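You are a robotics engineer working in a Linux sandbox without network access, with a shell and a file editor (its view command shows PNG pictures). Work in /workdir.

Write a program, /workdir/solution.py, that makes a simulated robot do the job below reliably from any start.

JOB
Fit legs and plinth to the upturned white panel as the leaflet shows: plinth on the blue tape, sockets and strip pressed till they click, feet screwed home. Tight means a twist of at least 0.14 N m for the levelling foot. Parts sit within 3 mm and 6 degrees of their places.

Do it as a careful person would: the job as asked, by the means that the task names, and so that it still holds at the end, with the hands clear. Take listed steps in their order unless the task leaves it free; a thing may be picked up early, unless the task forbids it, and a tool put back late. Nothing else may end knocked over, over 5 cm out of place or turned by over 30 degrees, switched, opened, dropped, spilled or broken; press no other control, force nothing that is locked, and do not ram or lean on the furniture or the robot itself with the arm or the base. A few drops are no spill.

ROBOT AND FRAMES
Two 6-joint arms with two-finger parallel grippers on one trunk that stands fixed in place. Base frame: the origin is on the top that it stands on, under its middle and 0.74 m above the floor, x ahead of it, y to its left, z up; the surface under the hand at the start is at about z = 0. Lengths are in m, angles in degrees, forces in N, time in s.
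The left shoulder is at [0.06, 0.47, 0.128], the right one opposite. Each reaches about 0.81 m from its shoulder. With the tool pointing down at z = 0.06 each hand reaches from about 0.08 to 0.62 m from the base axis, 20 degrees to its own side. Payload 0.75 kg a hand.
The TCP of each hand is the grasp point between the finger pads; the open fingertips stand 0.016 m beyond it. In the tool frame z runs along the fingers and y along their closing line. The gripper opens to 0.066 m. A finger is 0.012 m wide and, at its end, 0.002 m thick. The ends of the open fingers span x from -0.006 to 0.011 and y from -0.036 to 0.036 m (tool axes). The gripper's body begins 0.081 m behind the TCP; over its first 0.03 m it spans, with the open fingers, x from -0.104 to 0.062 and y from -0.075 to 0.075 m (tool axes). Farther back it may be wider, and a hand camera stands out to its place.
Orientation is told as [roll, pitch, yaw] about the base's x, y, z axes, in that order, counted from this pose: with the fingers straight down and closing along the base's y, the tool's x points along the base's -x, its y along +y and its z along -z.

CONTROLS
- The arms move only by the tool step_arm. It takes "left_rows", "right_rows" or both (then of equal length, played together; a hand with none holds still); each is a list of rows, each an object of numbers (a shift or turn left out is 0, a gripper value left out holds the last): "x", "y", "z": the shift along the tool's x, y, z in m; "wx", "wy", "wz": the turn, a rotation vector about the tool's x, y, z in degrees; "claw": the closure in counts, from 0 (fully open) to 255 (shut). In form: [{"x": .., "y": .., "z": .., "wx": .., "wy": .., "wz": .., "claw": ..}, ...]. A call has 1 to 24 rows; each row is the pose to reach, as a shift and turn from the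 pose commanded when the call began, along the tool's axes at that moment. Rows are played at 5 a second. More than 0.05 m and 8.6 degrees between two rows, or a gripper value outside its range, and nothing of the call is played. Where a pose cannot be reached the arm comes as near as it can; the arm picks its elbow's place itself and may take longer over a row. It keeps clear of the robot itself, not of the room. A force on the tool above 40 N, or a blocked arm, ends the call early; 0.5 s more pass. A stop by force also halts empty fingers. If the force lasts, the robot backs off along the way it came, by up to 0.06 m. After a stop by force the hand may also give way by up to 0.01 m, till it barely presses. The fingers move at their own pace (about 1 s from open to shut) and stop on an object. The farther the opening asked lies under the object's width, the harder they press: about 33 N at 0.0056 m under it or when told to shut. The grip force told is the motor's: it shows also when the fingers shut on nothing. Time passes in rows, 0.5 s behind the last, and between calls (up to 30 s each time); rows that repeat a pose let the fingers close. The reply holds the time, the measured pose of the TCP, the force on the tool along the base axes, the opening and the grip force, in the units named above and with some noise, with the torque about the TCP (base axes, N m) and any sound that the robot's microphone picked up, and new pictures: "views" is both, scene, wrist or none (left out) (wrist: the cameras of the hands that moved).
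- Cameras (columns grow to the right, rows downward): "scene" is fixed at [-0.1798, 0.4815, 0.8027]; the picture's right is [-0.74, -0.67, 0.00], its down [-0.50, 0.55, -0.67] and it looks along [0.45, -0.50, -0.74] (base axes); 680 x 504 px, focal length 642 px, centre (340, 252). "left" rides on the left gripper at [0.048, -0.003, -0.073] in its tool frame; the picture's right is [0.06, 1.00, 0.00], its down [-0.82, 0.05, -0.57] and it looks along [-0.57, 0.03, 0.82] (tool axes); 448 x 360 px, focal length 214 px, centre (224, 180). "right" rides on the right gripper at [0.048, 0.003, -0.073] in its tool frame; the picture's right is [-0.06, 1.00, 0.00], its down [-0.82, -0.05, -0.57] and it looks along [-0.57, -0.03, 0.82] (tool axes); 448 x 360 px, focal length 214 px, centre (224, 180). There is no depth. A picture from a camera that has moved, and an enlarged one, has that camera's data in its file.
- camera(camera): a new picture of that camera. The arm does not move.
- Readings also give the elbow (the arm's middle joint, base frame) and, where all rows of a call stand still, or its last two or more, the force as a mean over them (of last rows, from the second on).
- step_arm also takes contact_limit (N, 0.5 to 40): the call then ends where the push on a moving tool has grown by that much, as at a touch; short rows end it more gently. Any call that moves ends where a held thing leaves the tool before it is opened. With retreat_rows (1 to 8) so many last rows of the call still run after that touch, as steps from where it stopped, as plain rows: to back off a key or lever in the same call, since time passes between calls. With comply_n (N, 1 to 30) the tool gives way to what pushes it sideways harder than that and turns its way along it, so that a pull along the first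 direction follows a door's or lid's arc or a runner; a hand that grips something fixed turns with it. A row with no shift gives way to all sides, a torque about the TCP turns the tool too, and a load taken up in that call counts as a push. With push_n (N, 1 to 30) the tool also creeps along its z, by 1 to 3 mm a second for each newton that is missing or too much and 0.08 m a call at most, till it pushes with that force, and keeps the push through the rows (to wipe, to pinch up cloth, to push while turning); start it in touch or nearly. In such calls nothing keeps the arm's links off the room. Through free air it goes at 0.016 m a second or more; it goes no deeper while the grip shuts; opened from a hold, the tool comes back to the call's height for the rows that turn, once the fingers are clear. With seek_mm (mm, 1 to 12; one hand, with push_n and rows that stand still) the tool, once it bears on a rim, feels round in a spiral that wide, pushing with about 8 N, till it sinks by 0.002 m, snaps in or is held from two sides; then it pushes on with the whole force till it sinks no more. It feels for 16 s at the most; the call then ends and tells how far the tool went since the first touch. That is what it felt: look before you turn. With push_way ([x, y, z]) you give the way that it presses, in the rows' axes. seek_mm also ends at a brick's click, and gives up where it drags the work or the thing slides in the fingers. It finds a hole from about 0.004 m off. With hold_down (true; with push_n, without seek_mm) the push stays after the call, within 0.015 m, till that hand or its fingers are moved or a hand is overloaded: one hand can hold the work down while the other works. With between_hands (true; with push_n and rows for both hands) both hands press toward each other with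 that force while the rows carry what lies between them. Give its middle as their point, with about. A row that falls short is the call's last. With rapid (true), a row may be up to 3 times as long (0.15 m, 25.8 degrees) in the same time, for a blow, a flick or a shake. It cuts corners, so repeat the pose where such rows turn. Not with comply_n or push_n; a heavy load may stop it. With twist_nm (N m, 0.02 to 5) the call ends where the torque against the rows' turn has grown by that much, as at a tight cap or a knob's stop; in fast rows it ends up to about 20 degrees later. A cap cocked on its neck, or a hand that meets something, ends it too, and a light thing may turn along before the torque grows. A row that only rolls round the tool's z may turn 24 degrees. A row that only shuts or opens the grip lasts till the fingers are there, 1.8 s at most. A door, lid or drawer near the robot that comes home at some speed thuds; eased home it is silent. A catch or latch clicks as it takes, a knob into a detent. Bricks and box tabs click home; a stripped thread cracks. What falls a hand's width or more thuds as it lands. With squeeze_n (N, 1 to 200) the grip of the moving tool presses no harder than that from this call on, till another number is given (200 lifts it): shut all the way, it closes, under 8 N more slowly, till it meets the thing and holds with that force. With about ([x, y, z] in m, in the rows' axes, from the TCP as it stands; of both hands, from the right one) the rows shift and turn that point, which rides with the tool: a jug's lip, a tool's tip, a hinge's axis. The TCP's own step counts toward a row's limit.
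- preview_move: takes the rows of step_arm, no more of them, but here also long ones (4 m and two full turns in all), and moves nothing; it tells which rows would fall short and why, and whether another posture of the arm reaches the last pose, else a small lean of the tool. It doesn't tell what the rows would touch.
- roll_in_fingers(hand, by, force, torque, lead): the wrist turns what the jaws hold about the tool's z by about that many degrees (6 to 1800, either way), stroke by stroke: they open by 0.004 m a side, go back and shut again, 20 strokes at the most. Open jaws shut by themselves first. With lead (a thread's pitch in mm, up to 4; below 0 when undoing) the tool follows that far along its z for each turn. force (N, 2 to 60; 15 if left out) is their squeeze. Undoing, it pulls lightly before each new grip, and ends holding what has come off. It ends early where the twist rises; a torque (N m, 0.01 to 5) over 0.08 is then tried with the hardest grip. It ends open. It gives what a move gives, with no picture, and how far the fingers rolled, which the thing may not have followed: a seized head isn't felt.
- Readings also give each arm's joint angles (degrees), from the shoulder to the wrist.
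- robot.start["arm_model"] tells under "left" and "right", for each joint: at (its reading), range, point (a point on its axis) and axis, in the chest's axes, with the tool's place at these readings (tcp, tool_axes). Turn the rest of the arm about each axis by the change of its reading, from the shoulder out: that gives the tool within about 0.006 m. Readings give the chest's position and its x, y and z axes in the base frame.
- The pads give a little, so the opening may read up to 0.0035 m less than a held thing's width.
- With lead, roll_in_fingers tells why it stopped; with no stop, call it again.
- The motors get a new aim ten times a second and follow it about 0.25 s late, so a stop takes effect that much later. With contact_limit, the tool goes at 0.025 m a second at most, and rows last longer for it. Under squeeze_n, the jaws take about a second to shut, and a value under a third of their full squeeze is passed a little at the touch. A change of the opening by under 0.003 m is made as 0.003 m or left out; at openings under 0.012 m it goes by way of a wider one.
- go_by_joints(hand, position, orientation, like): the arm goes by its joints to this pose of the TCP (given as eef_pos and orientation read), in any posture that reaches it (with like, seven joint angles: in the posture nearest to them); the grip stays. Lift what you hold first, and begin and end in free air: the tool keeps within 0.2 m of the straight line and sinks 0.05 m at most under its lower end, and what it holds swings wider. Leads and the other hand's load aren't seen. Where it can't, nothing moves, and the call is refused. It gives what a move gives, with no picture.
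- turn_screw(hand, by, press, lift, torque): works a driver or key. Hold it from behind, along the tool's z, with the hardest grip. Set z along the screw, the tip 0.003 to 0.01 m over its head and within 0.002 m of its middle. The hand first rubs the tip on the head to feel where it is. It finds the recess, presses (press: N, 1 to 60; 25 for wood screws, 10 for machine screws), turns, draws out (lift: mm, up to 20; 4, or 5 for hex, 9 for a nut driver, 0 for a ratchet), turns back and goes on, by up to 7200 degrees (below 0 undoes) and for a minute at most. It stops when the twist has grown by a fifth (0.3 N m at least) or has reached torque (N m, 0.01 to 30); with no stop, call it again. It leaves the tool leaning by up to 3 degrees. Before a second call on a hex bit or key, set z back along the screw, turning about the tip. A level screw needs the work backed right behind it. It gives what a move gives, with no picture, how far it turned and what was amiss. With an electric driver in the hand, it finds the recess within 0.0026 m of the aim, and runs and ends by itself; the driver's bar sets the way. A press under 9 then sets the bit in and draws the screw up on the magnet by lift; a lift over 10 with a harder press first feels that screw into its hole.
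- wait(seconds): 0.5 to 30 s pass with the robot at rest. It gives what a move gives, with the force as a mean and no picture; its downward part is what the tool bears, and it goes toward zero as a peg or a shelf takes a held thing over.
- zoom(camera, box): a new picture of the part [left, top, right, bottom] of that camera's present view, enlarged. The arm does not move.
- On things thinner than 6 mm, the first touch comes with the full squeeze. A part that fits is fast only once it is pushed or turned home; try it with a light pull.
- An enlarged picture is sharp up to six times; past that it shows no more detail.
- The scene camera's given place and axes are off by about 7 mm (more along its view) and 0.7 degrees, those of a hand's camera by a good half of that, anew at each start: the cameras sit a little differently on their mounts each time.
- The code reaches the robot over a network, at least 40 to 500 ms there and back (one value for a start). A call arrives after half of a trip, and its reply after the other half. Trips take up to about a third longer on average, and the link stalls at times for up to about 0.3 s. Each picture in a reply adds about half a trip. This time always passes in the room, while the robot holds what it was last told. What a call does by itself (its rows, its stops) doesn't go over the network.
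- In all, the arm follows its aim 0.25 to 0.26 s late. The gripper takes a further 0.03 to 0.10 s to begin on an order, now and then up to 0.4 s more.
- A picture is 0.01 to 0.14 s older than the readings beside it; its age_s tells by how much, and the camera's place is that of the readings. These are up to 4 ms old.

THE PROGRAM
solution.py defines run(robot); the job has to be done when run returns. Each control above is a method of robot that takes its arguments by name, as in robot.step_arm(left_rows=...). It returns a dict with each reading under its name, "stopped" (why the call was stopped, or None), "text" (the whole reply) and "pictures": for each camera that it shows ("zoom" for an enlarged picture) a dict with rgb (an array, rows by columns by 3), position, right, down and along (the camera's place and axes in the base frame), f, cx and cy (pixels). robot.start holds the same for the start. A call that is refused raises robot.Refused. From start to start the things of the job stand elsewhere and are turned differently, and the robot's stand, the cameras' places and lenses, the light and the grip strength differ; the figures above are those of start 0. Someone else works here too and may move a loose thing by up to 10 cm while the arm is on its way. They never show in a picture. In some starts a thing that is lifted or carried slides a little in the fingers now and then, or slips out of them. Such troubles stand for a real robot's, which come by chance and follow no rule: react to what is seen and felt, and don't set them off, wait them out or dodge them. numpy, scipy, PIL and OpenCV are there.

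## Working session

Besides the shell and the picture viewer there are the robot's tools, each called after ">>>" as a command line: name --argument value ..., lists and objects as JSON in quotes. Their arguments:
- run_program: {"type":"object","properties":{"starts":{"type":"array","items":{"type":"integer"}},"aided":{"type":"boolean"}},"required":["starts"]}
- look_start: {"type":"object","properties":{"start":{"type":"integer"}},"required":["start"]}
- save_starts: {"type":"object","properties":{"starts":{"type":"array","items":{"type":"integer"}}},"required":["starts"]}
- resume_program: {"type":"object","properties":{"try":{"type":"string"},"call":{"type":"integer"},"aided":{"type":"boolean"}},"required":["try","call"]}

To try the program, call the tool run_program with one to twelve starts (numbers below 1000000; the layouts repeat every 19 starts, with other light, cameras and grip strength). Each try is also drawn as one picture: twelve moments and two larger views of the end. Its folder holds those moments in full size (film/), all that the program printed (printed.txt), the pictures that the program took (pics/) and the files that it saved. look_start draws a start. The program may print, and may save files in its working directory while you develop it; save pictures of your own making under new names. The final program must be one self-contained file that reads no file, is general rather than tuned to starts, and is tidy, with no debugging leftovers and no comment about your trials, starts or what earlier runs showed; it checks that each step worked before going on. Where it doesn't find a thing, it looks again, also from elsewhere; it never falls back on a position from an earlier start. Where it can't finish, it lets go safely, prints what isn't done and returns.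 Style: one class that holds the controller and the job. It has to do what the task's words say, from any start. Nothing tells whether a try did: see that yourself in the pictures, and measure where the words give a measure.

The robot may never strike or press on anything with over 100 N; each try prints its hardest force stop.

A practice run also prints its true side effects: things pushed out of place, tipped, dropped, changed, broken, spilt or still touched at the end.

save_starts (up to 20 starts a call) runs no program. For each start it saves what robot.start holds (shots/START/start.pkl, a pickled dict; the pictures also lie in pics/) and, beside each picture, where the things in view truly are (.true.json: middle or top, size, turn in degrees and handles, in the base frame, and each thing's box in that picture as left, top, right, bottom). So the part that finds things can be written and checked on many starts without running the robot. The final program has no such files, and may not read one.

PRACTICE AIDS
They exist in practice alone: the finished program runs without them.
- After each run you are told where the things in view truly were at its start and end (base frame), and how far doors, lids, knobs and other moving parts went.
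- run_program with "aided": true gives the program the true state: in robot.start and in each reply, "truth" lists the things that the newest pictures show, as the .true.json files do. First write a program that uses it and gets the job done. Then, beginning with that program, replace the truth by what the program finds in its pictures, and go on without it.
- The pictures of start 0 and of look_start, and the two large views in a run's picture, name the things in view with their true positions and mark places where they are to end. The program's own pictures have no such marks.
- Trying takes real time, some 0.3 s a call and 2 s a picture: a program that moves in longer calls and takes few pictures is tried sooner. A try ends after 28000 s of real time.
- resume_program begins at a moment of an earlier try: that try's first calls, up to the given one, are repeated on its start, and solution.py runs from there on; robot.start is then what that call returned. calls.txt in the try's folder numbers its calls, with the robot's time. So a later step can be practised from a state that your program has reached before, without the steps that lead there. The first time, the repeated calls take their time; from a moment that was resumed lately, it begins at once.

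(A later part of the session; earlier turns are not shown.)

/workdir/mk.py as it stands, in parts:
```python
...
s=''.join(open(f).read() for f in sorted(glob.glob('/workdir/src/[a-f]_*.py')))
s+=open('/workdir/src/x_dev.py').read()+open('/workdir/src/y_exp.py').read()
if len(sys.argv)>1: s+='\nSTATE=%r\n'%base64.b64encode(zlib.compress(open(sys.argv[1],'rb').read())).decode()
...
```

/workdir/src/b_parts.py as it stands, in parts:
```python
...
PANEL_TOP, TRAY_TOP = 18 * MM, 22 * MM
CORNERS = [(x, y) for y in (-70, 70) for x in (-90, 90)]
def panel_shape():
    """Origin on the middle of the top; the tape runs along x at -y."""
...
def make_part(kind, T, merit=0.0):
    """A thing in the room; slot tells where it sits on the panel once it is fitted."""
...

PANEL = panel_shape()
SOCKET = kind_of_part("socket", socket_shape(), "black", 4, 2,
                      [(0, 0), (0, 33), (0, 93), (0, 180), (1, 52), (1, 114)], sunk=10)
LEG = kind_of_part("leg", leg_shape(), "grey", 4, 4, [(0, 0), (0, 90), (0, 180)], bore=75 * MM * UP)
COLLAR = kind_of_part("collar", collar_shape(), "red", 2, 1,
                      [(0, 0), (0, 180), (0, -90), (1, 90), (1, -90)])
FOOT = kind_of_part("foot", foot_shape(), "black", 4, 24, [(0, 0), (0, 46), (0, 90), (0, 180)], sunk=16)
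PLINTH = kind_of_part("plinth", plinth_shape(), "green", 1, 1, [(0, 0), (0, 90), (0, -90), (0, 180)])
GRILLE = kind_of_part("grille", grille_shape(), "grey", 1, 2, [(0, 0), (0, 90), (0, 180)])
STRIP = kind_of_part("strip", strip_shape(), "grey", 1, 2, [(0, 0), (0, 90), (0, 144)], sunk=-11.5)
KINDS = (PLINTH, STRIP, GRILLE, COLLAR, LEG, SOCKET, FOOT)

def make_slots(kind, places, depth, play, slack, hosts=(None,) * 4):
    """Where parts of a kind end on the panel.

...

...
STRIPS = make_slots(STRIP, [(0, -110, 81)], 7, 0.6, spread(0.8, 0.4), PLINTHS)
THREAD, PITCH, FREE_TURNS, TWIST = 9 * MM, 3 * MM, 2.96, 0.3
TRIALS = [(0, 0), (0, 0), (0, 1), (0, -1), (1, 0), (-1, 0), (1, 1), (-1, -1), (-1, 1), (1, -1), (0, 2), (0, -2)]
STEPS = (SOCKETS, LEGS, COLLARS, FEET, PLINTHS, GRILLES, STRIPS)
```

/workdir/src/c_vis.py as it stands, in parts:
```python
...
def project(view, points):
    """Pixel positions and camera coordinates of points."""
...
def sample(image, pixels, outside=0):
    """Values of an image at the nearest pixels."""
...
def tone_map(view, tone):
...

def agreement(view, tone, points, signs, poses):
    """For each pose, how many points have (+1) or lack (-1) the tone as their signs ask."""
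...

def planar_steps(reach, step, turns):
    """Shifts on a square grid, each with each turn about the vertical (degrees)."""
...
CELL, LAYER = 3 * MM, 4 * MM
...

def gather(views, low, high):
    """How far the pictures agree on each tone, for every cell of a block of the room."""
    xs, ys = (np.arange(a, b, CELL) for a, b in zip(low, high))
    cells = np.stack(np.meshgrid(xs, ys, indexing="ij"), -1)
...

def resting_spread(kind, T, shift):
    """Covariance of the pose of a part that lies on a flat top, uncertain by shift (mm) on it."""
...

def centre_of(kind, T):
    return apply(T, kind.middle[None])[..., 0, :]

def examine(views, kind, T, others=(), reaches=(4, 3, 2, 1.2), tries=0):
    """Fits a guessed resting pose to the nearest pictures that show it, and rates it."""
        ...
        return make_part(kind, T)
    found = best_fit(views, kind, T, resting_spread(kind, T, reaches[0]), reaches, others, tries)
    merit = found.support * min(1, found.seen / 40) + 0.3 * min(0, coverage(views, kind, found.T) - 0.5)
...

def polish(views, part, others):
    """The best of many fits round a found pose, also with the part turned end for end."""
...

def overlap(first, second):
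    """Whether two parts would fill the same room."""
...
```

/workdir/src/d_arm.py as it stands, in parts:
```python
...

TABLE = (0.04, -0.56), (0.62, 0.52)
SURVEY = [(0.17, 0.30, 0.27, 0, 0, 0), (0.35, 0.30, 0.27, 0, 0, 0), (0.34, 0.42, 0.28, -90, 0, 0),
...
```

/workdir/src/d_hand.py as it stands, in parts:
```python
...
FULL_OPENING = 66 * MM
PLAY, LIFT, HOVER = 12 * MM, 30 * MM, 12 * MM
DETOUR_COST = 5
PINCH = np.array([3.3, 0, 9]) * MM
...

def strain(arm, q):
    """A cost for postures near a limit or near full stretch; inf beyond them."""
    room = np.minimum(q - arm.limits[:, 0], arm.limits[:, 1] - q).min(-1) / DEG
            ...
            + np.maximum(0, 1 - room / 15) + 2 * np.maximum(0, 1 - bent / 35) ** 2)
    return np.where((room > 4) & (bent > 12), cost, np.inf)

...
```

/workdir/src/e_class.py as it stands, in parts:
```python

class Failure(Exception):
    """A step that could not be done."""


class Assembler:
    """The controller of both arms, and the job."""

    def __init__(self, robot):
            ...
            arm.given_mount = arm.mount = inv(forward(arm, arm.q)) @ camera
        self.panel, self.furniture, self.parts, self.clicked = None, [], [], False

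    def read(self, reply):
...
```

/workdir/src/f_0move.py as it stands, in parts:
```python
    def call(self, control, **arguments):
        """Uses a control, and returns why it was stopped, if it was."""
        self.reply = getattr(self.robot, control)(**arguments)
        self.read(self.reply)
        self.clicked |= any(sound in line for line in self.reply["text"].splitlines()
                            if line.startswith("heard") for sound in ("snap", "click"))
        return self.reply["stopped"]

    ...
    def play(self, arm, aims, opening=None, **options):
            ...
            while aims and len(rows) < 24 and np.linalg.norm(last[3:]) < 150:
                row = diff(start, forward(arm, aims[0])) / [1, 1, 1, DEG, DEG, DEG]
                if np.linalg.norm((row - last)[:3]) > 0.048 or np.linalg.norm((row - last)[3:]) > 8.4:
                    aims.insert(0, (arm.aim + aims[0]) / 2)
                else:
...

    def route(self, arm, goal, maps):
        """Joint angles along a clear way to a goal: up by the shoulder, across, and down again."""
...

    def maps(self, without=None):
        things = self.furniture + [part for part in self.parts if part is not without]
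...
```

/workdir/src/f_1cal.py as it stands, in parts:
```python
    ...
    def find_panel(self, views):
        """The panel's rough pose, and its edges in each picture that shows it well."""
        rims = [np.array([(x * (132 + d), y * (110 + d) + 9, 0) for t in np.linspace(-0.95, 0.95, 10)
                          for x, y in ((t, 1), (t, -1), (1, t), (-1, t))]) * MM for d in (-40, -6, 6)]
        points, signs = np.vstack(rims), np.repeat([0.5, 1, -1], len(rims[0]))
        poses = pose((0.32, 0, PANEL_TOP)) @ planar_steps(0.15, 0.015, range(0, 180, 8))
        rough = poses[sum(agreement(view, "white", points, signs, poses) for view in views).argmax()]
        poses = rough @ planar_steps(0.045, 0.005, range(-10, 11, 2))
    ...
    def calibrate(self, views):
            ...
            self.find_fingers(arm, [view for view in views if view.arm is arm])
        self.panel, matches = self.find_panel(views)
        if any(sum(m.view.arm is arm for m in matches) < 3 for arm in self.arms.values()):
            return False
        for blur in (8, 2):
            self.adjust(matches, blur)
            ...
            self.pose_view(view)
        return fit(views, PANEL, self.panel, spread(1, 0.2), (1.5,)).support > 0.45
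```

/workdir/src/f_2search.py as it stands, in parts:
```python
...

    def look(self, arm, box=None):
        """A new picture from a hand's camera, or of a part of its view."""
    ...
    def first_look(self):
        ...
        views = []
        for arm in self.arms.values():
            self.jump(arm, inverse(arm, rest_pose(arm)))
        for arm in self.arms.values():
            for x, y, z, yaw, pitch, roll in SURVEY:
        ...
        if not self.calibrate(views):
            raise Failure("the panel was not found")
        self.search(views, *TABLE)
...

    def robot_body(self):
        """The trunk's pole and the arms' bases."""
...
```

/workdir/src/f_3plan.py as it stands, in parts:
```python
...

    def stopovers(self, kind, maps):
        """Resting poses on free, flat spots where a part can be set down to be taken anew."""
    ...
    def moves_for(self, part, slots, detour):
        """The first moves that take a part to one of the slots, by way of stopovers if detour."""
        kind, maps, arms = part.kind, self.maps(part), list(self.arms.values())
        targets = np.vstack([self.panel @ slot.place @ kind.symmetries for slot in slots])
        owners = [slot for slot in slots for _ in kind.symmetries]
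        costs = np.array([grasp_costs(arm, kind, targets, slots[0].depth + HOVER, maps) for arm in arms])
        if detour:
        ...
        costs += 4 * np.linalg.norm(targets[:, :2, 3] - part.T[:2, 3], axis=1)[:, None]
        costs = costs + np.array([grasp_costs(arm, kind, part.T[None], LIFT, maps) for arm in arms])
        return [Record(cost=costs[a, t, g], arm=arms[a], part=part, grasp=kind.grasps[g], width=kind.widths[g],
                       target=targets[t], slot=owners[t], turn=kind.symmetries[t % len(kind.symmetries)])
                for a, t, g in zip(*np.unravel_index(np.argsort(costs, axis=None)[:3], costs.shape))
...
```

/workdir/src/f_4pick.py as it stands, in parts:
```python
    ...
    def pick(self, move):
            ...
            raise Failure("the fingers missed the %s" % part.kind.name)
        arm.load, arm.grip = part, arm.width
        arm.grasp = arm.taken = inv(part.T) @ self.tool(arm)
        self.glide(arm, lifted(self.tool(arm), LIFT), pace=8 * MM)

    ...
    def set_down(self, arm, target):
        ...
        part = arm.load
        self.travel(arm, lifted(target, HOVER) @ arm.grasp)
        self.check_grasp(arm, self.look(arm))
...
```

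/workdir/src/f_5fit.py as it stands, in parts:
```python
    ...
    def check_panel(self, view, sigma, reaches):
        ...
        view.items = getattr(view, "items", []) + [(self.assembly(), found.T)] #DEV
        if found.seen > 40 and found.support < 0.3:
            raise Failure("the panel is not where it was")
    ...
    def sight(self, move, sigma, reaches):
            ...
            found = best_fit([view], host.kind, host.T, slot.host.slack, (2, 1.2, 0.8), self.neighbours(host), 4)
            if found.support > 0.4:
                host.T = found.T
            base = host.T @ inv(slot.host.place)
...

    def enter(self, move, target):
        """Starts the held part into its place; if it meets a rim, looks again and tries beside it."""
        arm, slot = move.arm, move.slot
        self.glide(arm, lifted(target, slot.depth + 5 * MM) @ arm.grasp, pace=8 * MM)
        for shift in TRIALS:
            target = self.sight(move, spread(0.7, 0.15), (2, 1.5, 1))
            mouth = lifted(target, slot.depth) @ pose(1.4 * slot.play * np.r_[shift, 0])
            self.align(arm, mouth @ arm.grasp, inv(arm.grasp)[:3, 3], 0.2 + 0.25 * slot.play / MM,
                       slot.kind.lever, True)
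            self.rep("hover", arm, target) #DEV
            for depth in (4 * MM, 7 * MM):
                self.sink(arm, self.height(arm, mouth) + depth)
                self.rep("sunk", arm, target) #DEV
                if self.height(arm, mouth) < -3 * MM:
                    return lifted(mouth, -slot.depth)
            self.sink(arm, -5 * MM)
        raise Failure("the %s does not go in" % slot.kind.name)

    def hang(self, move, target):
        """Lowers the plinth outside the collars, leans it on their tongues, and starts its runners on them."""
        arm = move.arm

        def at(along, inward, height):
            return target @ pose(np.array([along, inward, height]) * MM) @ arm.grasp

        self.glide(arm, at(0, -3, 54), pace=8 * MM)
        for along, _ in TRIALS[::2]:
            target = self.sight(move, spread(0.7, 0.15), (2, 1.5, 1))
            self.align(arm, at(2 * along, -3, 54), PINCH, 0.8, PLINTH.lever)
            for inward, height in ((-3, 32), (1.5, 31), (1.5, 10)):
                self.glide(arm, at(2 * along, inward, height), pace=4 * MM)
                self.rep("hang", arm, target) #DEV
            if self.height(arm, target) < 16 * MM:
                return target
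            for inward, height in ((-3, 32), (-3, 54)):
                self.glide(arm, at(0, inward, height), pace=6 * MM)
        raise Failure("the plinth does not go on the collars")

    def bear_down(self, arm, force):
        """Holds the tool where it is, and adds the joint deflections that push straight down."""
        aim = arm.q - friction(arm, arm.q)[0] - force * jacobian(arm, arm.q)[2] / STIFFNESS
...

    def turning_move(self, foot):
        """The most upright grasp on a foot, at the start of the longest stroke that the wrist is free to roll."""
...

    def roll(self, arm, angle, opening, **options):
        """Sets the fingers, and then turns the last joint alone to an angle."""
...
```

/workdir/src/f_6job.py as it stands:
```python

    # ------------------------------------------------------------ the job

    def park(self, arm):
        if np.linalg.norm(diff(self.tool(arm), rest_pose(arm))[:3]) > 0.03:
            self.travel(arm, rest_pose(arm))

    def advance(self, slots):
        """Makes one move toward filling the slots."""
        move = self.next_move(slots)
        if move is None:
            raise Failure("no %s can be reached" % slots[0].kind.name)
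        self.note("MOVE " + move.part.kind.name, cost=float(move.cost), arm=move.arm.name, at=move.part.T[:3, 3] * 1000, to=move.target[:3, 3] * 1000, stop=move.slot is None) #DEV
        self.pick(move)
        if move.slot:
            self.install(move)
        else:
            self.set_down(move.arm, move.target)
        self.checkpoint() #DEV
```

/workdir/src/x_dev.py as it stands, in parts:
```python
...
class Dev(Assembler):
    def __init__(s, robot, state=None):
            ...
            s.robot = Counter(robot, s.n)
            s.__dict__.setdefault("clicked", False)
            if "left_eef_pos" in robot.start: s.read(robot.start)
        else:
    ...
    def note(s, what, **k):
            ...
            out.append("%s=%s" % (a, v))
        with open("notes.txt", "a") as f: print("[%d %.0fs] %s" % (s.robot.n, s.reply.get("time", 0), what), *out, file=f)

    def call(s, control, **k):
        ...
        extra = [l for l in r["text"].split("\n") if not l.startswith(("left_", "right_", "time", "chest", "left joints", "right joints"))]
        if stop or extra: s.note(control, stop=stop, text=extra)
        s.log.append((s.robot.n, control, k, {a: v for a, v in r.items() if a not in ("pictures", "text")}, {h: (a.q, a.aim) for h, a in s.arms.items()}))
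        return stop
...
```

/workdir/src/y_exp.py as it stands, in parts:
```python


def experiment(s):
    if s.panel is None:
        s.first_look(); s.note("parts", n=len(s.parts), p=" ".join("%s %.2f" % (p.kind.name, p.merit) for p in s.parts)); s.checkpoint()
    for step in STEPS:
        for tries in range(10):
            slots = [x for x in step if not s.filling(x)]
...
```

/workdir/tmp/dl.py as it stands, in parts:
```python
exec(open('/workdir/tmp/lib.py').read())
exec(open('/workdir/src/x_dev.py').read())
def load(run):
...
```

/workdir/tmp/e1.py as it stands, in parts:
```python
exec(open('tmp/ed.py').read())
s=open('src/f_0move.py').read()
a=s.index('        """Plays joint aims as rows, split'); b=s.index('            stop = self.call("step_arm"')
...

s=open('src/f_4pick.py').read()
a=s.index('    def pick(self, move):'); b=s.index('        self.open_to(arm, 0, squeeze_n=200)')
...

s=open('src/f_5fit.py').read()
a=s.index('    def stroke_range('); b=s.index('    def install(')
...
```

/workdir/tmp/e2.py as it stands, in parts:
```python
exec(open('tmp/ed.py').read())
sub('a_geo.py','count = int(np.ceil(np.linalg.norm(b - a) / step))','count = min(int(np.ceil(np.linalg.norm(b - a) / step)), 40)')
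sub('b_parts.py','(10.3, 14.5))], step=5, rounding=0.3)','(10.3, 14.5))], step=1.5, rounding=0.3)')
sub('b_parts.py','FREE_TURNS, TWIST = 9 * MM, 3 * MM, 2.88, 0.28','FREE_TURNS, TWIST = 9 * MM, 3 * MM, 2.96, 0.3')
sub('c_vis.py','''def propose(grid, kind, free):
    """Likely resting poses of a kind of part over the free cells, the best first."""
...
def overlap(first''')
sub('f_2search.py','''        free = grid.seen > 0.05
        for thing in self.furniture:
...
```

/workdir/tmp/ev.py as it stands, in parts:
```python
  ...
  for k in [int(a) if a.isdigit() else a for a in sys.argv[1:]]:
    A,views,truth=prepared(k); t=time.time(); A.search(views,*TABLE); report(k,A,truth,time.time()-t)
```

```bash
cd /workdir && export OMP_NUM_THREADS=1 OPENBLAS_NUM_THREADS=1; cp -r src tmp/src_bak1; cat > tmp/e3.py <<'E'
exec(open('tmp/ed.py').read())
def cut(f,a,b,new):
    s=open('src/'+f).read(); i=s.index(a); j=s.index(b,i) if b else len(s); open('src/'+f,'w').write(s[:i]+new+s[j:])

# parts
cut('b_parts.py','def make_slots(','THREAD, PITCH','''def make_slots(kind, places, depth, play, slack, hosts=(None,) * 4, clicks=False, rise=0):
    """Where parts of a kind end on the panel.

    depth is how far (mm) they travel from the first touch, play how far off (mm) they may be
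    then, slack how loosely they sit at the end, and a host the slot of the part that they go on.
    They come straight down from at least rise (mm).
    """
    return [Record(kind=kind, place=pose(np.array(place) * MM), depth=depth * MM, play=play * MM,
                   slack=np.diag(slack ** 2), host=host, clicks=clicks, rise=max(rise, depth + 12) * MM)
            for place, host in zip(places, hosts)]


SOCKETS = make_slots(SOCKET, [(x, y, 0) for x, y in CORNERS], 10, 1.5, spread(0.3, 0.3), clicks=True)
LEGS = make_slots(LEG, [(x, y, 8) for x, y in CORNERS], 20, 1.5, spread(0.3, 0.8))
COLLARS = make_slots(COLLAR, [(x, y, 28) for x, y in CORNERS[:2]], 55, 0.6, spread(0.5, 1), LEGS)
FEET = make_slots(FOOT, [(x, y, 83) for x, y in CORNERS], 16, 1.5, spread(0.7, 0.8), LEGS)
PLINTHS = make_slots(PLINTH, [(0, -110, 0)], 46, 2, spread((0.7, 0.7, 0.3), (0.8, 0.1, 0.4)), rise=102)
GRILLES = make_slots(GRILLE, [(0, -110, 42)], 46, 0.6, spread(0.8, 0.6), PLINTHS)
STRIPS = make_slots(STRIP, [(0, -110, 81)], 7, 0.6, spread(0.8, 0.4), PLINTHS, clicks=True)
''')
sub('b_parts.py','''PANEL = panel_shape()
''','''PANEL = panel_shape()
RIM = np.array([(x * (132 + d), y * (110 + d) + 9, 0) for d in (-40, -6, 6) for t in np.linspace(-0.95, 0.95, 10)
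                for x, y in ((t, 1), (t, -1), (1, t), (-1, t))]) * MM
RIM_WHITE = np.repeat([0.5, 1, -1], len(RIM) // 3)
''')
cut('c_vis.py','def agreement(','def planar_steps','''def whiteness(view, poses):
    """For each pose of the panel, how well the picture is white within its rim and not beyond."""
    return sample(tone_map(view, "white"), project(view, apply(poses, RIM))[0]) @ RIM_WHITE


''')
cut('f_1cal.py','        rims = [np.array','        poses = pose((0.32','')
sub('f_1cal.py','sum(agreement(view, "white", points, signs, poses) for view in views)','sum(whiteness(view, poses) for view in views)')
sub('f_1cal.py','agreement(view, "white", points, signs, poses)','whiteness(view, poses)')
sub('f_1cal.py','''        for arm in self.arms.values():
            self.find_fingers''','''        for arm in self.arms.values():
            arm.errors, arm.offset, arm.base = np.zeros(18), np.zeros(6), np.eye(4)
            self.find_fingers''')
sub('f_1cal.py','''        if any(sum(m.view.arm is arm for m in matches) < 3 for arm in self.arms.values()):
            return False
''','''        if any(sum(m.view.arm is arm for m in matches) < 3 for arm in self.arms.values()):
            raise RuntimeError("the panel was not found")
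''')
sub('f_1cal.py','''        return fit(views, PANEL, self.panel, spread(1, 0.2), (1.5,)).support > 0.45
''','''        if fit(views, PANEL, self.panel, spread(1, 0.2), (1.5,)).support < 0.45:
            raise RuntimeError("the pictures of the panel do not agree")
''')
sub('f_1cal.py','''        self.panel, matches = self.find_panel(views)
''','''        self.panel, matches = self.find_panel(views)
        matches = [m for m in matches if m]
''')

# vision
cut('c_vis.py','def resting_spread','def centre_of','''def resting_spread(kind, T, shift, tilt):
    """Covariance of the pose of a lying part, uncertain by shift (mm) along the top and by tilt (degrees)."""
    axes = np.kron(np.eye(2), T[:3, :3])
    sigma = spread((shift, shift, 2.5), (tilt, tilt, min(10, 1.5 * shift * MM / kind.radius / DEG)))
    return axes.T @ np.diag(sigma ** 2) @ axes


''')
sub('c_vis.py','reaches=(4, 3, 2, 1.2), tries=0):','reaches=(4, 3, 2, 1.2), tries=0, tilt=0.4):')
sub('c_vis.py','resting_spread(kind, T, reaches[0])','resting_spread(kind, T, reaches[0], tilt)')
cut('c_vis.py','def polish(','def overlap','''def best_part(parts):
    return max(parts, key=lambda part: part.merit, default=None)


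def polish(views, part, others):
    """Tries a found part turned end for end, slid along its length and, if it fits badly, lying aslant."""
    kind, centre = part.kind, pose(centre_of(part.kind, part.T))
    turns = (0, np.pi) if turns_alike(kind, part.T) == 1 else (0,)
    slides = np.linspace(-0.2, 0.2, 11) * kind.radius if kind.radius > 0.05 else (0,)
    best = best_part(examine(views, kind, centre @ pose(R=rot(2, turn)) @ inv(centre) @ part.T @ pose((slide, 0, 0)),
                             others) for turn, slide in product(turns, slides))
    best = examine(views, kind, best.T, others, tries=8)
    if best.merit < 0.68:
        aslant = examine(views, kind, best.T, others, (6, 4, 3, 2, 1.2), 16, tilt=10)
        return aslant if aslant.merit > best.merit + 0.08 else best
    return best


''')
sub('d_arm.py','TABLE = (0.04, -0.56), (0.62, 0.52)','TABLE = (0.04, -0.58), (0.62, 0.56)')
sub('c_vis.py','''def gather(views, low, high):
    """How far the pictures agree on each tone, for every cell of a block of the room."""
    xs, ys = (np.arange(a, b, CELL) for a, b in zip(low, high))''','''def gather(views):
    """How far the pictures agree on each tone, for every cell of the room over the table."""
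    xs, ys = np.arange(0.04, 0.62, CELL), np.arange(-0.58, 0.56, CELL)''')
sub('d_arm.py','TABLE = (0.04, -0.58), (0.62, 0.56)\n','')

# class
cut('e_class.py','\n\nclass Failure','\n\nclass Assembler','')
sub('e_class.py','''        self.panel, self.furniture, self.parts, self.clicked = None, [], [], False
''','''        self.panel, self.furniture, self.parts, self.bare_spots = None, [], [], None
        self.reply, self.clicked, self.unsure, self.surveys = robot.start, False, True, 0
''')

# moving
sub('f_0move.py','''        self.reply = getattr(self.robot, control)(**arguments)
        self.read(self.reply)
''','''        self.reply = getattr(self.robot, control)(**arguments)
        if "left_eef_pos" in self.reply:
            self.read(self.reply)
''')
sub('f_0move.py','return self.reply["stopped"]','return self.reply.get("stopped")')
sub('f_0move.py','''                row = diff(start, forward(arm, aims[0])) / [1, 1, 1, DEG, DEG, DEG]
                if np.linalg.norm((row - last)[:3]) > 0.048 or np.linalg.norm((row - last)[3:]) > 8.4:
''','''                row = (diff(start, forward(arm, aims[0])) / [1, 1, 1, DEG, DEG, DEG]).round(7)
                turn = 8.4 if row[:5].any() or last[:5].any() else 23
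                if np.linalg.norm((row - last)[:3]) > 0.048 or np.linalg.norm((row - last)[3:]) > turn:
''')
cut('f_0move.py','    def route(','    def maps(','''    def route(self, arm, goal, heights):
        """Joint angles along a way that clears a height map: up by the shoulder, across, and down again."""
        if arm.load:
            points = np.vstack([HAND + HAND_SLIDE * arm.width, apply(inv(arm.grasp), arm.load.kind.skin)])
        else:
            points = HAND + HAND_SLIDE * FULL_OPENING

        def line(a, b):
            step = diff(forward(arm, a), forward(arm, b))
            count = max(np.linalg.norm(step[:3]) / 0.01, np.abs(b - a).max() / (2 * DEG))
            return np.linspace(a, b, int(count) + 2)

        def clear(a, b):
            return headroom(heights, apply(tool_at(arm, line(a, b)), points)).min() > 0

        def rises(q):
            raised = [q - np.eye(6)[1] * angle * DEG for angle in (0, 2, 4, 7, 10, 14, 19, 25)]
            return [up for up in raised if clear(up, up)]

        def length(way):
            return sum(np.abs((b - a) * [2, 4, 2, 1, 1, 0.7]).max() for a, b in zip(way, way[1:]))

        rng = np.random.default_rng(0)
        vias = [joints_for(arm, tool_pose(rng.uniform((0.15, -0.4, 0.18), (0.4, 0.4, 0.33)),
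                                          rng.uniform(-180, 180))) for _ in range(80)]
        vias = [q for q in vias if np.isfinite(strain(arm, q))]
        ends = list(product(rises(arm.q), rises(goal)))
        ways = sorted(([arm.q, a, b, goal] for a, b in ends), key=length)
        ways += sorted(([arm.q, a, via, b, goal] for a, b in ends[::3] for via in vias), key=length)[:300]
        for way in ways:
            if all(clear(a, b) for a, b in zip(way[1:-2], way[2:-1])):
                fine = np.vstack([line(a, b)[1:] for a, b in zip(way, way[1:]) if (a != b).any()])
                return [*fine[3:-4:4], *fine[-4::2][:2], goal]
        return None

    def travel(self, arm, goal, opening=None, above=0.0):
        """Takes a hand through free air to a tool pose, or as far above it as the shoulder lifts it.

        Where it can, it keeps higher than any part stands, since one may have been moved.
        """
        target, heights = joints_for(arm, goal), self.maps(arm.load)[3]
        if not np.isfinite(target).all():
            raise Failure("a pose is out of the %s arm's reach" % arm.name)
        target[1] += above / jacobian(arm, target)[2, 1]
        path = self.route(arm, target, np.maximum(heights, 0.115)) or self.route(arm, target, heights)
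        if not path:
            raise Failure("the %s arm has no clear way" % arm.name)
        if self.follow(arm, path, opening):
            raise Failure("the %s arm was stopped on its way" % arm.name)

    def park(self, arm):
        """Takes a hand out of the other's way, high over its own side."""
        if not self.furniture:
            self.jump(arm, inverse(arm, rest_pose(arm)))
        elif np.linalg.norm(diff(self.tool(arm), rest_pose(arm))[:3]) > 0.03:
            self.travel(arm, rest_pose(arm))

''')

# searching
cut('f_2search.py','    def look(','    def robot_body','''    def look(self, arm):
        """A new picture from a hand's camera."""
        self.call("camera", camera=arm.name)
        return self.make_view(arm, self.reply["pictures"][arm.name])

    def survey(self):
        """Pictures of the whole table from both hands, each time from other places."""
        scatter = min(self.surveys, 1) * np.array([0.02, 0.02, 0, 12, 0, 0])
        rng, views = np.random.default_rng(self.surveys), []
        self.surveys += 1
        for arm in self.arms.values():
            self.park(arm)
        for arm in self.arms.values():
            for x, y, z, yaw, pitch, roll in SURVEY + scatter * rng.uniform(-1, 1, np.shape(SURVEY)):
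                goal = tool_pose((x, y * arm.side, z), yaw * arm.side, pitch, roll * arm.side)
                if not self.furniture and np.isfinite(strain(arm, inverse(arm, goal), 0)):
                    self.jump(arm, inverse(arm, goal))
                    self.call("wait", seconds=0.5)
                    views.append(self.look(arm))
                elif self.furniture and z > 0.2 and np.isfinite(strain(arm, joints_for(arm, goal))):
                    self.travel(arm, goal, FULL_OPENING)
                    views.append(self.look(arm))
            self.park(arm)
        return views

    def find_room(self, grid):
        """Notes what stands on the table for good, and where the table is bare."""
        self.furniture = find_furniture(grid, self.panel) + self.robot_body()
        bare = cv2.erode(np.uint8(grid.votes["table"][0] > 0.2), np.ones((19, 19)))
        self.bare_spots = grid.cells[::5, ::5][bare[::5, ::5] > 0]

    def track_panel(self, views):
        """Finds the panel anew, which may have been pushed along the table."""
        def measure(T):
            others = [(part.kind, T @ inv(self.panel) @ part.T) for part in self.parts
                      if part.slot and part.kind is not SOCKET]
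            return fit(views, self.assembly(), T, spread((5, 5, 0.5), (0.1, 0.1, 2)), (6, 4, 2.5, 1.5), others)

        poses = self.panel @ planar_steps(0.12, 0.008, range(-30, 31, 4))
        rough = poses[sum(whiteness(view, poses) for view in views).argmax()]
        found = max(measure(self.panel), measure(rough), key=lambda found: found.support)
        self.note("track", support=found.support, n=found.seen, off=diff(self.panel, found.T)) #DEV
        if found.support < 0.4:
            raise Failure("the panel was not found")
        self.shift_panel(found.T)

    def take_stock(self, slots):
        """Finds the panel and all loose parts, which may also be lying in one of the slots."""
        views = self.survey()
        if self.furniture:
            self.track_panel(views)
        else:
            self.calibrate(views)
        grid = gather(views)
        if not self.furniture:
            self.find_room(grid)
        hints = [part for part in self.parts if not part.slot]
        hints += [make_part(slot.kind, lifted(self.panel @ slot.place, THREAD * (slot.kind is FOOT))) for slot in slots]
        self.parts = [part for part in self.parts if part.slot]
        for kind in KINDS:
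            self.search(views, grid, kind, [hint for hint in hints if hint.kind is kind])
        self.note("parts", n=len(self.parts), p=" ".join("%s %.2f" % (p.kind.name, p.merit) for p in self.parts if not p.slot)) #DEV

    def forget(self, part):
        self.parts = [other for other in self.parts if other is not part]

    def search(self, views, grid, kind, hints):
        """Adds the missing parts of a kind that the pictures show, at the hints or anywhere else."""
        missing = kind.count - sum(part.kind is kind for part in self.parts)
        if missing == 0:
            return
        free, floor = grid.seen > 0.05, top_height(PANEL, self.panel, grid.cells).clip(0)
        for thing in self.furniture:
            if thing.kind.corners[:, 2].max() > 2 * TRAY_TOP:
                free &= np.isinf(top_height(thing.kind, thing.T, grid.cells, 12 * MM))
            else:
                floor = np.maximum(floor, top_height(thing.kind, thing.T, grid.cells))
        guesses = (make_part(kind, T) for T in propose(grid, kind, free, floor))
        guesses = (guess for guess in guesses if not any(overlap(guess, part) for part in self.parts))
        others = [(part.kind, part.T) for part in self.parts]
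        found = [examine(views, kind, guess.T, others) for guess in [*hints, *islice(guesses, 10 + 6 * missing)]]
        for _ in range(missing):
            taken = [part for part in self.parts if part.kind is kind or not part.slot]
            found = sorted((part for part in found if not any(overlap(part, other) for other in taken)),
                           key=lambda part: -part.merit)
            rivals = [part for part in found if part is found[0] or overlap(part, found[0])][:3]
            best = best_part(polish(views, part, others) for part in rivals)
            if best and best.merit > 0.45:
                self.parts.append(best)
            else:
                found = found[1:]

''')
sub('d_hand.py','''def strain(arm, q):
    """A cost for postures near a limit or near full stretch; inf beyond them."""''','''def strain(arm, q, margin=4):
    """A cost for postures near a limit or near full stretch; inf within the margin (degrees) of them."""''')
sub('d_hand.py','(room > 4) & (bent > 12)','(room > margin) & (bent > 3 * margin)')

# planning
sub('f_3plan.py','slots[0].depth + HOVER, maps)','slots[0].rise, maps)')
sub('f_3plan.py','''        kind, maps, arms = part.kind, self.maps(part), list(self.arms.values())
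''','''        kind, maps, arms = part.kind, self.maps(part), list(self.arms.values())
        lift = max(LIFT, slots[0].rise) if part.T[2, 3] > 0 and self.near_slot(part, slots, 0.1) else LIFT
''')
sub('f_3plan.py',' if part.T[2, 3] > 0 and self.near_slot',' if self.near_slot')
sub('f_3plan.py','''part.T[None], LIFT, maps) for arm in arms])
''','''part.T[None], lift, maps) for arm in arms])
        costs += np.random.default_rng(self.surveys).random((2, 1, len(kind.grasps))) * min(self.setbacks, 3)
''')
sub('f_3plan.py','''                       target=targets[t], slot=owners[t], turn''','''                       lift=lift, target=targets[t], slot=owners[t], turn''')
sub('f_3plan.py','''    def stopovers(''','''    def near_slot(self, part, slots, height):
        """The slot in which a loose part stands, or over which it stands by less than height."""
        for slot in slots:
            offset = inv(self.panel @ slot.place) @ part.T
            if np.linalg.norm(offset[:2, 3]) < 0.3 * part.kind.radius and -5 * MM < offset[2, 3] < height \\
                    and offset[2, 2] > 0.9:
                return slot
        return None

    def stopovers(''')
sub('e_class.py','self.unsure, self.surveys = robot.start, False, True, 0','self.unsure, self.surveys, self.setbacks = robot.start, False, True, 0, 0')

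# handling
sub('f_4pick.py','''        arm.load, arm.grip = part, arm.width
''','''        arm.load, arm.grip, arm.origin = part, arm.width, part.T
''')
sub('f_4pick.py','lifted(self.tool(arm), LIFT), pace=8 * MM)','lifted(self.tool(arm), move.lift), pace=8 * MM)')
sub('f_4pick.py','self.travel(arm, lifted(target, HOVER) @ arm.grasp)','self.travel(arm, lifted(target, LIFT) @ arm.grasp)')
sub('d_hand.py','PLAY, LIFT, HOVER = 12 * MM, 30 * MM, 12 * MM\nDETOUR_COST = 5','PLAY, LIFT = 12 * MM, 30 * MM\nDETOUR_COST, PATIENCE = 5, 12')

# fitting
sub('f_5fit.py','found.seen > 40 and found.support < 0.3:','found.seen > 40 and found.support < 0.38:')
sub('f_5fit.py','            if found.support > 0.4:\n','            if found.seen > 12 and found.support > 0.4:\n')
cut('f_5fit.py','    def enter(','    def turning_move','''    def enter(self, move, target):
        """Starts the held part into its place; if it meets a rim, looks again and tries beside it."""
        arm, slot = move.arm, move.slot
        self.glide(arm, lifted(target, slot.depth + 5 * MM) @ arm.grasp, pace=8 * MM)
        for trial, shift in enumerate(TRIALS):
            if trial or slot.host is not PLINTHS[0]:
                target = self.sight(move, spread(0.7, 0.15), (2, 1.5, 1))
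            mouth = lifted(target, slot.depth) @ pose(1.4 * slot.play * np.r_[shift, 0])
            self.align(arm, mouth @ arm.grasp, inv(arm.grasp)[:3, 3], 0.2 + 0.25 * slot.play / MM,
                       slot.kind.lever, True)
            self.rep("hover", arm, target) #DEV
            for depth in (4 * MM, 7 * MM):
                self.sink(arm, self.height(arm, mouth) + depth)
                self.rep("sunk", arm, target) #DEV
                if self.height(arm, mouth) < -3 * MM:
                    return lifted(mouth, -slot.depth)
            self.sink(arm, -5 * MM)
        raise Failure("the %s does not go in" % slot.kind.name)

    def hang(self, move, target):
        """Lowers the plinth outside the collars, leans it on their tongues, and starts its runners on them."""
        arm = move.arm

        def at(along, inward, height):
            return target @ pose(np.array([along, inward, height]) * MM) @ arm.grasp

        self.glide(arm, at(0, -3, move.slot.rise / MM), pace=8 * MM)
        for along, inward in ((0, 1.5), (0, 3), (3, 2), (-3, 2)):
            self.glide(arm, at(along, -3, 54), pace=8 * MM)
            self.align(arm, at(along, -3, 54), PINCH, 0.8, PLINTH.lever)
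            for way in ((-3, 32), (inward, 31), (inward, 10)):
                self.glide(arm, at(along, *way), pace=4 * MM)
                self.rep("hang", arm, target) #DEV
            if self.height(arm, target) < 16 * MM:
                return target
            self.glide(arm, at(along, -3, 32), pace=6 * MM)
        self.glide(arm, at(0, -3, move.slot.rise / MM), pace=8 * MM)
        raise Failure("the plinth does not go on the collars")

    def bear_down(self, arm, q, force):
        """Aims at joint angles, with the deflections added that make the fingers push straight down."""
        J = jacobian(arm, q + arm.offset)
        rise = J[2] + np.cross(J[3:].T, tool_at(arm, q)[:3, :3] @ PINCH)[:, 2]
        return self.play(arm, np.linspace(arm.aim, q - friction(arm, q)[0] - force * rise / STIFFNESS, 4)[1:])

    def click(self, arm):
        """Presses ever harder till a click is heard; returns whether one was."""
        q = arm.q
        for force in range(12, 38, 5):
            stop = self.bear_down(arm, q, force)
            self.rep("press %d" % force, arm, arm.load.T) #DEV
            if self.clicked or stop:
                break
        self.bear_down(arm, arm.q, 0)
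        return self.clicked

''')
cut('f_5fit.py','    def roll(',None,'''    def roll(self, arm, angle, pace, opening, **options):
        """Sets the fingers, and then turns the last joint alone to an angle, by pace degrees a row."""
        angles = np.linspace(arm.aim[5], angle, int(abs(angle - arm.aim[5]) / (pace * DEG)) + 2)
        self.play(arm, [np.r_[arm.aim[:5], a] for a in np.r_[angles[0], angles]], opening, **options)

    def tighten(self, arm, end):
        """Bears on a foot, so that the panel stays, and turns it on in small steps.

        The twist shows in how far the wrist lags. Returns whether the foot got tight before the stroke's end.
        """
        self.open_to(arm, 0, squeeze_n=200)
        self.bear_down(arm, arm.q, 15)
        twists, tight = np.zeros(1), False
        while arm.q[5] < end and not tight:
            self.play(arm, [np.r_[arm.aim[:5], arm.q[5] + 1.6 * TWIST / STIFFNESS[5]]] * 2)
            twists = np.r_[twists, (arm.aim - arm.q)[5] * STIFFNESS[5]]
            tight = twists[-2:].mean() > TWIST or (twists > 0.75 * TWIST).sum() > 10
            self.note("tighten", q=float(arm.q[5] / DEG), twist=twists[-1], M=self.reply[arm.name + "_torque"][2], F=arm.force, width=arm.width) #DEV
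        self.bear_down(arm, arm.q, 0)
        return tight

    def screw(self, foot, slot):
        """Runs a foot down in a grip so light that it would slip at the seat, and then tightens it."""
        move = self.turning_move(foot)
        self.note("turning", arm=move.arm.name, stroke=move.stroke / DEG, lean=float(np.arccos(-(foot.T @ move.grasp)[2, 2].clip(-1, 1)) / DEG)) #DEV
        self.reach_for(move)
        arm, tight = move.arm, False
        start, running = arm.aim[5], FREE_TURNS * 2 * np.pi
        seated = self.tool(arm)[2, 3] - (foot.T - self.panel @ slot.place)[2, 3]
        for _ in range(int((FREE_TURNS + 1.2) * 2 * np.pi / move.stroke) + 1):
            turn = min(running, move.stroke)
            self.roll(arm, start + turn, 15, 0, squeeze_n=8)
            self.note("turned", left=(running - turn) / DEG, lag=float((arm.aim - arm.q)[5] / DEG), F=arm.force, width=arm.width, z=float(self.tool(arm)[2, 3] - seated) * 1000) #DEV
            if abs(arm.width - move.width) > 4 * MM:
                break
            running -= turn
            tight = running == 0 and self.tighten(arm, start + move.stroke)
            if tight:
                break
            self.roll(arm, start, 22, move.width + PLAY)
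            excess = self.tool(arm)[2, 3] - seated - PITCH * running / (2 * np.pi)
            if excess > 2 * MM:
                self.sink(arm, excess)
        self.release(arm, move.width)
        if not tight:
            raise Failure("a foot does not get tight")
        foot.T = lifted(foot.T, (self.panel @ slot.place - foot.T)[2, 3])
        self.inspect(arm, foot, slot)

    def inspect(self, arm, part, slot):
        """Looks whether a part that was let go sits in its slot."""
        part.slot, view = slot, self.look(arm)
        self.check_panel(view, spread((2, 2, 0.5), (0.1, 0.1, 0.7)), (4, 2.5, 1.5, 1))
        found = best_fit([view], part.kind, part.T, 4 * slot.slack, (3, 2, 1.2, 0.8), self.neighbours(part), 4)
        view.items.append((part.kind, found.T)) #DEV
        self.note("sits", support=found.support, n=found.seen, off=diff(self.panel @ slot.place, found.T)) #DEV
        part.T, offset = found.T, inv(self.panel @ slot.place) @ found.T
        astray = np.linalg.norm(offset[:3, 3]) > 2.8 * MM or offset[2, 2] < np.cos(5 * DEG)
        if not slot.clicks and found.seen > 20 and (astray or found.support < 0.35):
            part.slot = None
            raise Failure("the %s does not sit in its place" % part.kind.name)

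    def install(self, move):
        """Fits the held part to its slot and lets go; a foot is only stood in its leg.

        A part at the panel's front would hide what it goes on, so that is sighted from beside it.
        """
        arm, part, slot = move.arm, move.part, move.slot
        vantage = lifted(move.target, slot.rise)
        if PLINTHS[0] is slot or PLINTHS[0] is slot.host:
            across = self.panel[:3, 1]
            vantage = pose(0.03 * np.sign(across @ (arm.shoulder - vantage[:3, 3])) * across) @ vantage
        self.travel(arm, vantage @ arm.grasp, above=max(0.02, 0.05 + slot.depth + 0.012 - slot.rise))
        target = self.sight(move, spread((3, 3, 0.5), (0.1, 0.1, 1)), (6, 4, 2.5, 1.5, 1))
        self.clicked = False
        target = self.hang(move, target) if part.kind is PLINTH else self.enter(move, target)
        if part.kind is FOOT:
            self.sink(arm, self.height(arm, target) - THREAD)
            part.T = lifted(target, THREAD)
            self.release(arm, arm.grip)
            return
        self.glide(arm, lifted(target, -2 * MM) @ arm.grasp, pace=5 * MM)
        self.rep("down", arm, target) #DEV
        part.T = target #DEV
        home = self.click(arm) if slot.clicks else self.height(arm, target) < 2.5 * MM
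        part.T = target @ inv(move.turn) if home else self.held(arm)
        self.release(arm, arm.grip)
        if not home:
            raise Failure("the %s does not go home" % part.kind.name)
        self.inspect(arm, part, slot)
''')
open('src/f_6job.py','w').write('''
    # ------------------------------------------------------------ the job

    def vacant(self, slots):
        return [slot for slot in slots if not self.filling(slot)]

    def advance(self, slots):
        """Makes one move toward filling the slots."""
        for part in self.parts:
            if slots[0].kind is FOOT and part.kind is FOOT and not part.slot:
                slot = self.near_slot(part, slots, THREAD + 4 * MM)
                if slot:
                    self.screw(part, slot)
                    return
        move = self.next_move(slots)
        if move is None:
            raise Failure("no %s can be reached" % slots[0].kind.name)
        self.note("MOVE " + move.part.kind.name, cost=float(move.cost), arm=move.arm.name, at=move.part.T[:3, 3] * 1000, to=move.target[:3, 3] * 1000, stop=move.slot is None) #DEV
        self.pick(move)
        if move.slot:
            self.install(move)
        else:
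            self.set_down(move.arm, move.target)

    def free_hands(self):
        """Puts back whatever a hand still holds."""
        for arm in self.arms.values():
            self.jump(arm, arm.q)
            if arm.load:
                self.set_down(arm, arm.origin)

    def fill_one(self, slots):
        """Fills one of the slots, taking stock anew after each setback; returns whether it did."""
        self.setbacks = 0
        for _ in range(PATIENCE):
            try:
                if self.unsure:
                    self.free_hands()
                    self.take_stock(slots)
                    if len(self.parts) < sum(kind.count for kind in KINDS):
                        self.take_stock(slots)
                    self.unsure = False
                    self.checkpoint() #DEV
                self.advance(slots)
                self.checkpoint() #DEV
            except (RuntimeError, ValueError, self.robot.Refused) as setback:
                print("Setback:", setback)
                self.note("SETBACK", why=traceback.format_exc()[-600:]) #DEV
                self.unsure, self.setbacks = True, self.setbacks + 1
                self.checkpoint() #DEV
            if len(self.vacant(slots)) < len(slots):
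                return True
            if self.setbacks > 5: break #DEV
        return False

    def finish(self):
        """Lets go, takes the hands clear, and tells what is not done."""
        for _ in range(3):
            try:
                self.free_hands()
                for arm in self.arms.values():
                    self.park(arm)
                break
            except (RuntimeError, ValueError, self.robot.Refused) as setback:
                print("Setback:", setback)
        missing = ["%d x %s" % (len(self.vacant(step)), step[0].kind.name) for step in STEPS if self.vacant(step)]
        print("Not fitted: " + ", ".join(missing) if missing else "All parts are fitted.")

    def work(self):
        """Takes the leaflet's steps in their order, as far as they can be done."""
        for step in STEPS:
            while self.vacant(step) and self.fill_one(self.vacant(step)):
                pass
            if self.vacant(step):
                break
        self.finish()
''')
import glob
for f in glob.glob('src/f_*.py'):
    s=open(f).read(); open(f,'w').write(s.replace('raise Failure(','raise RuntimeError('))
open('src/y_exp.py','w').write('\n\ndef experiment(s):\n    s.work()\n')
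sub('x_dev.py','''            s.__dict__.setdefault("clicked", False)
''','''            for k, v in dict(clicked=False, unsure=False, surveys=1, setbacks=0).items(): s.__dict__.setdefault(k, v)
''')
sub('x_dev.py','''        if stop or extra: s.note(control, stop=stop, text=extra)
''','''        extra = [l for l in extra if not l.startswith("stops so far")]
        if control == "camera": return stop
        if stop or extra: s.note(control, stop=stop, text=extra)
''')
sub('x_dev.py','s.reply.get("time", 0)','s.reply.get("time", 0) or 0')
E
python3 tmp/e3.py && python3 mk.py && sed -i 's/A.search(views,\*TABLE)/grid=gather(views); A.find_room(grid); [A.search(views,grid,kind,[]) for kind in KINDS]/' tmp/ev.py && python3 - <<'E'
exec(open('/workdir/tmp/dl.py').read())
st=pickle.load(open('/workdir/runs/013_start1/log.pkl','rb')); print(list(st[2][0][2].keys())); print(st[2][0][2]['text'][:600])
A=Assembler(Record(start=st[0]))
for arm in A.arms.values(): print([round(float(strain(arm,inverse(arm,tool_pose((x,y*arm.side,z),yaw*arm.side,p,r*arm.side)),0)),1) for x,y,z,yaw,p,r in SURVEY])
E
(python3 tmp/ev.py 016_start2 021_start4 11 14 > tmp/o1.txt 2>&1 &) ; python3 tmp/ev.py 021_start1 021_start18 17 13 > tmp/o2.txt 2>&1; sleep 10; cat tmp/o1.txt tmp/o2.txt
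```

```text
['stopped', 'text', 'taken', 'truth', 'pictures']
taken
[0.0, 0.0, 0.1, 0.0, 0.0, 0.0, 0.0, 0.1, 0.2, 0.2, 0.2, 0.2, 0.1]
[0.0, 0.0, 0.1, 0.0, 0.0, 0.0, 0.0, 0.1, 0.2, 0.2, 0.2, 0.2, 0.1]
016_start2 n=17 62s min merit 0.68 
     strip:notruth 0.68 [329. 410.  40.]
021_start4 n=17 54s min merit 0.73 
     strip:notruth 0.87 [326. 350.  41.]
11 n=17 54s min merit 0.69 
     strip:notruth 0.69 [345. 349.  40.]
14 n=17 51s min merit 0.64 
     strip:notruth 0.64 [335. 353.  41.]
021_start1 n=17 59s min merit 0.63 
     strip:notruth 0.81 [338. 364.  40.]
021_start18 n=17 57s min merit 0.65
17 n=17 53s min merit 0.67 
     strip:notruth 0.76 [363. 301.  40.]
13 n=17 55s min merit 0.66
```

```bash
cd /workdir && ls && ls src runs && wc -l src/*.py solution.py && cat mk.py
```

```text
mk.py
pics
runs
shots
solution.py
src
start0
tmp
runs:
002_start1
003_start2
004_start2
005_start2
006_start1
006_start18
006_start3
007_start2
008_start5
009_start2
010_start0
010_start5
011_start5
012_start5
013_start1
013_start11
013_start13
013_start14
013_start17
013_start18
013_start2
013_start4
014_start1
014_start18
014_start2
015_start1
015_start18
015_start2
016_start1
016_start18
016_start2
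017_start2
018_start1
019_start2
020_start2
021_start1
021_start18
021_start4
022_start4

src:
a_geo.py
b_parts.py
c_vis.py
d_arm.py
d_hand.py
e_class.py
f_0move.py
f_1cal.py
f_2search.py
f_3plan.py
f_4pick.py
f_5fit.py
f_6job.py
x_dev.py
y_exp.py
   181 src/a_geo.py
   140 src/b_parts.py
   328 src/c_vis.py
    89 src/d_arm.py
   108 src/d_hand.py
    28 src/e_class.py
   175 src/f_0move.py
    93 src/f_1cal.py
   101 src/f_2search.py
    64 src/f_3plan.py
    76 src/f_4pick.py
   211 src/f_5fit.py
    76 src/f_6job.py
    88 src/x_dev.py
     4 src/y_exp.py
  1762 solution.py
  3524 total
import sys,glob,base64,zlib
s=''.join(open(f).read() for f in sorted(glob.glob('/workdir/src/[a-f]_*.py')))
s+=open('/workdir/src/x_dev.py').read()+open('/workdir/src/y_exp.py').read()
if len(sys.argv)>1: s+='\nSTATE=%r\n'%base64.b64encode(zlib.compress(open(sys.argv[1],'rb').read())).decode()
open('/workdir/solution.py','w').write(s); compile(s,'s','exec')
```

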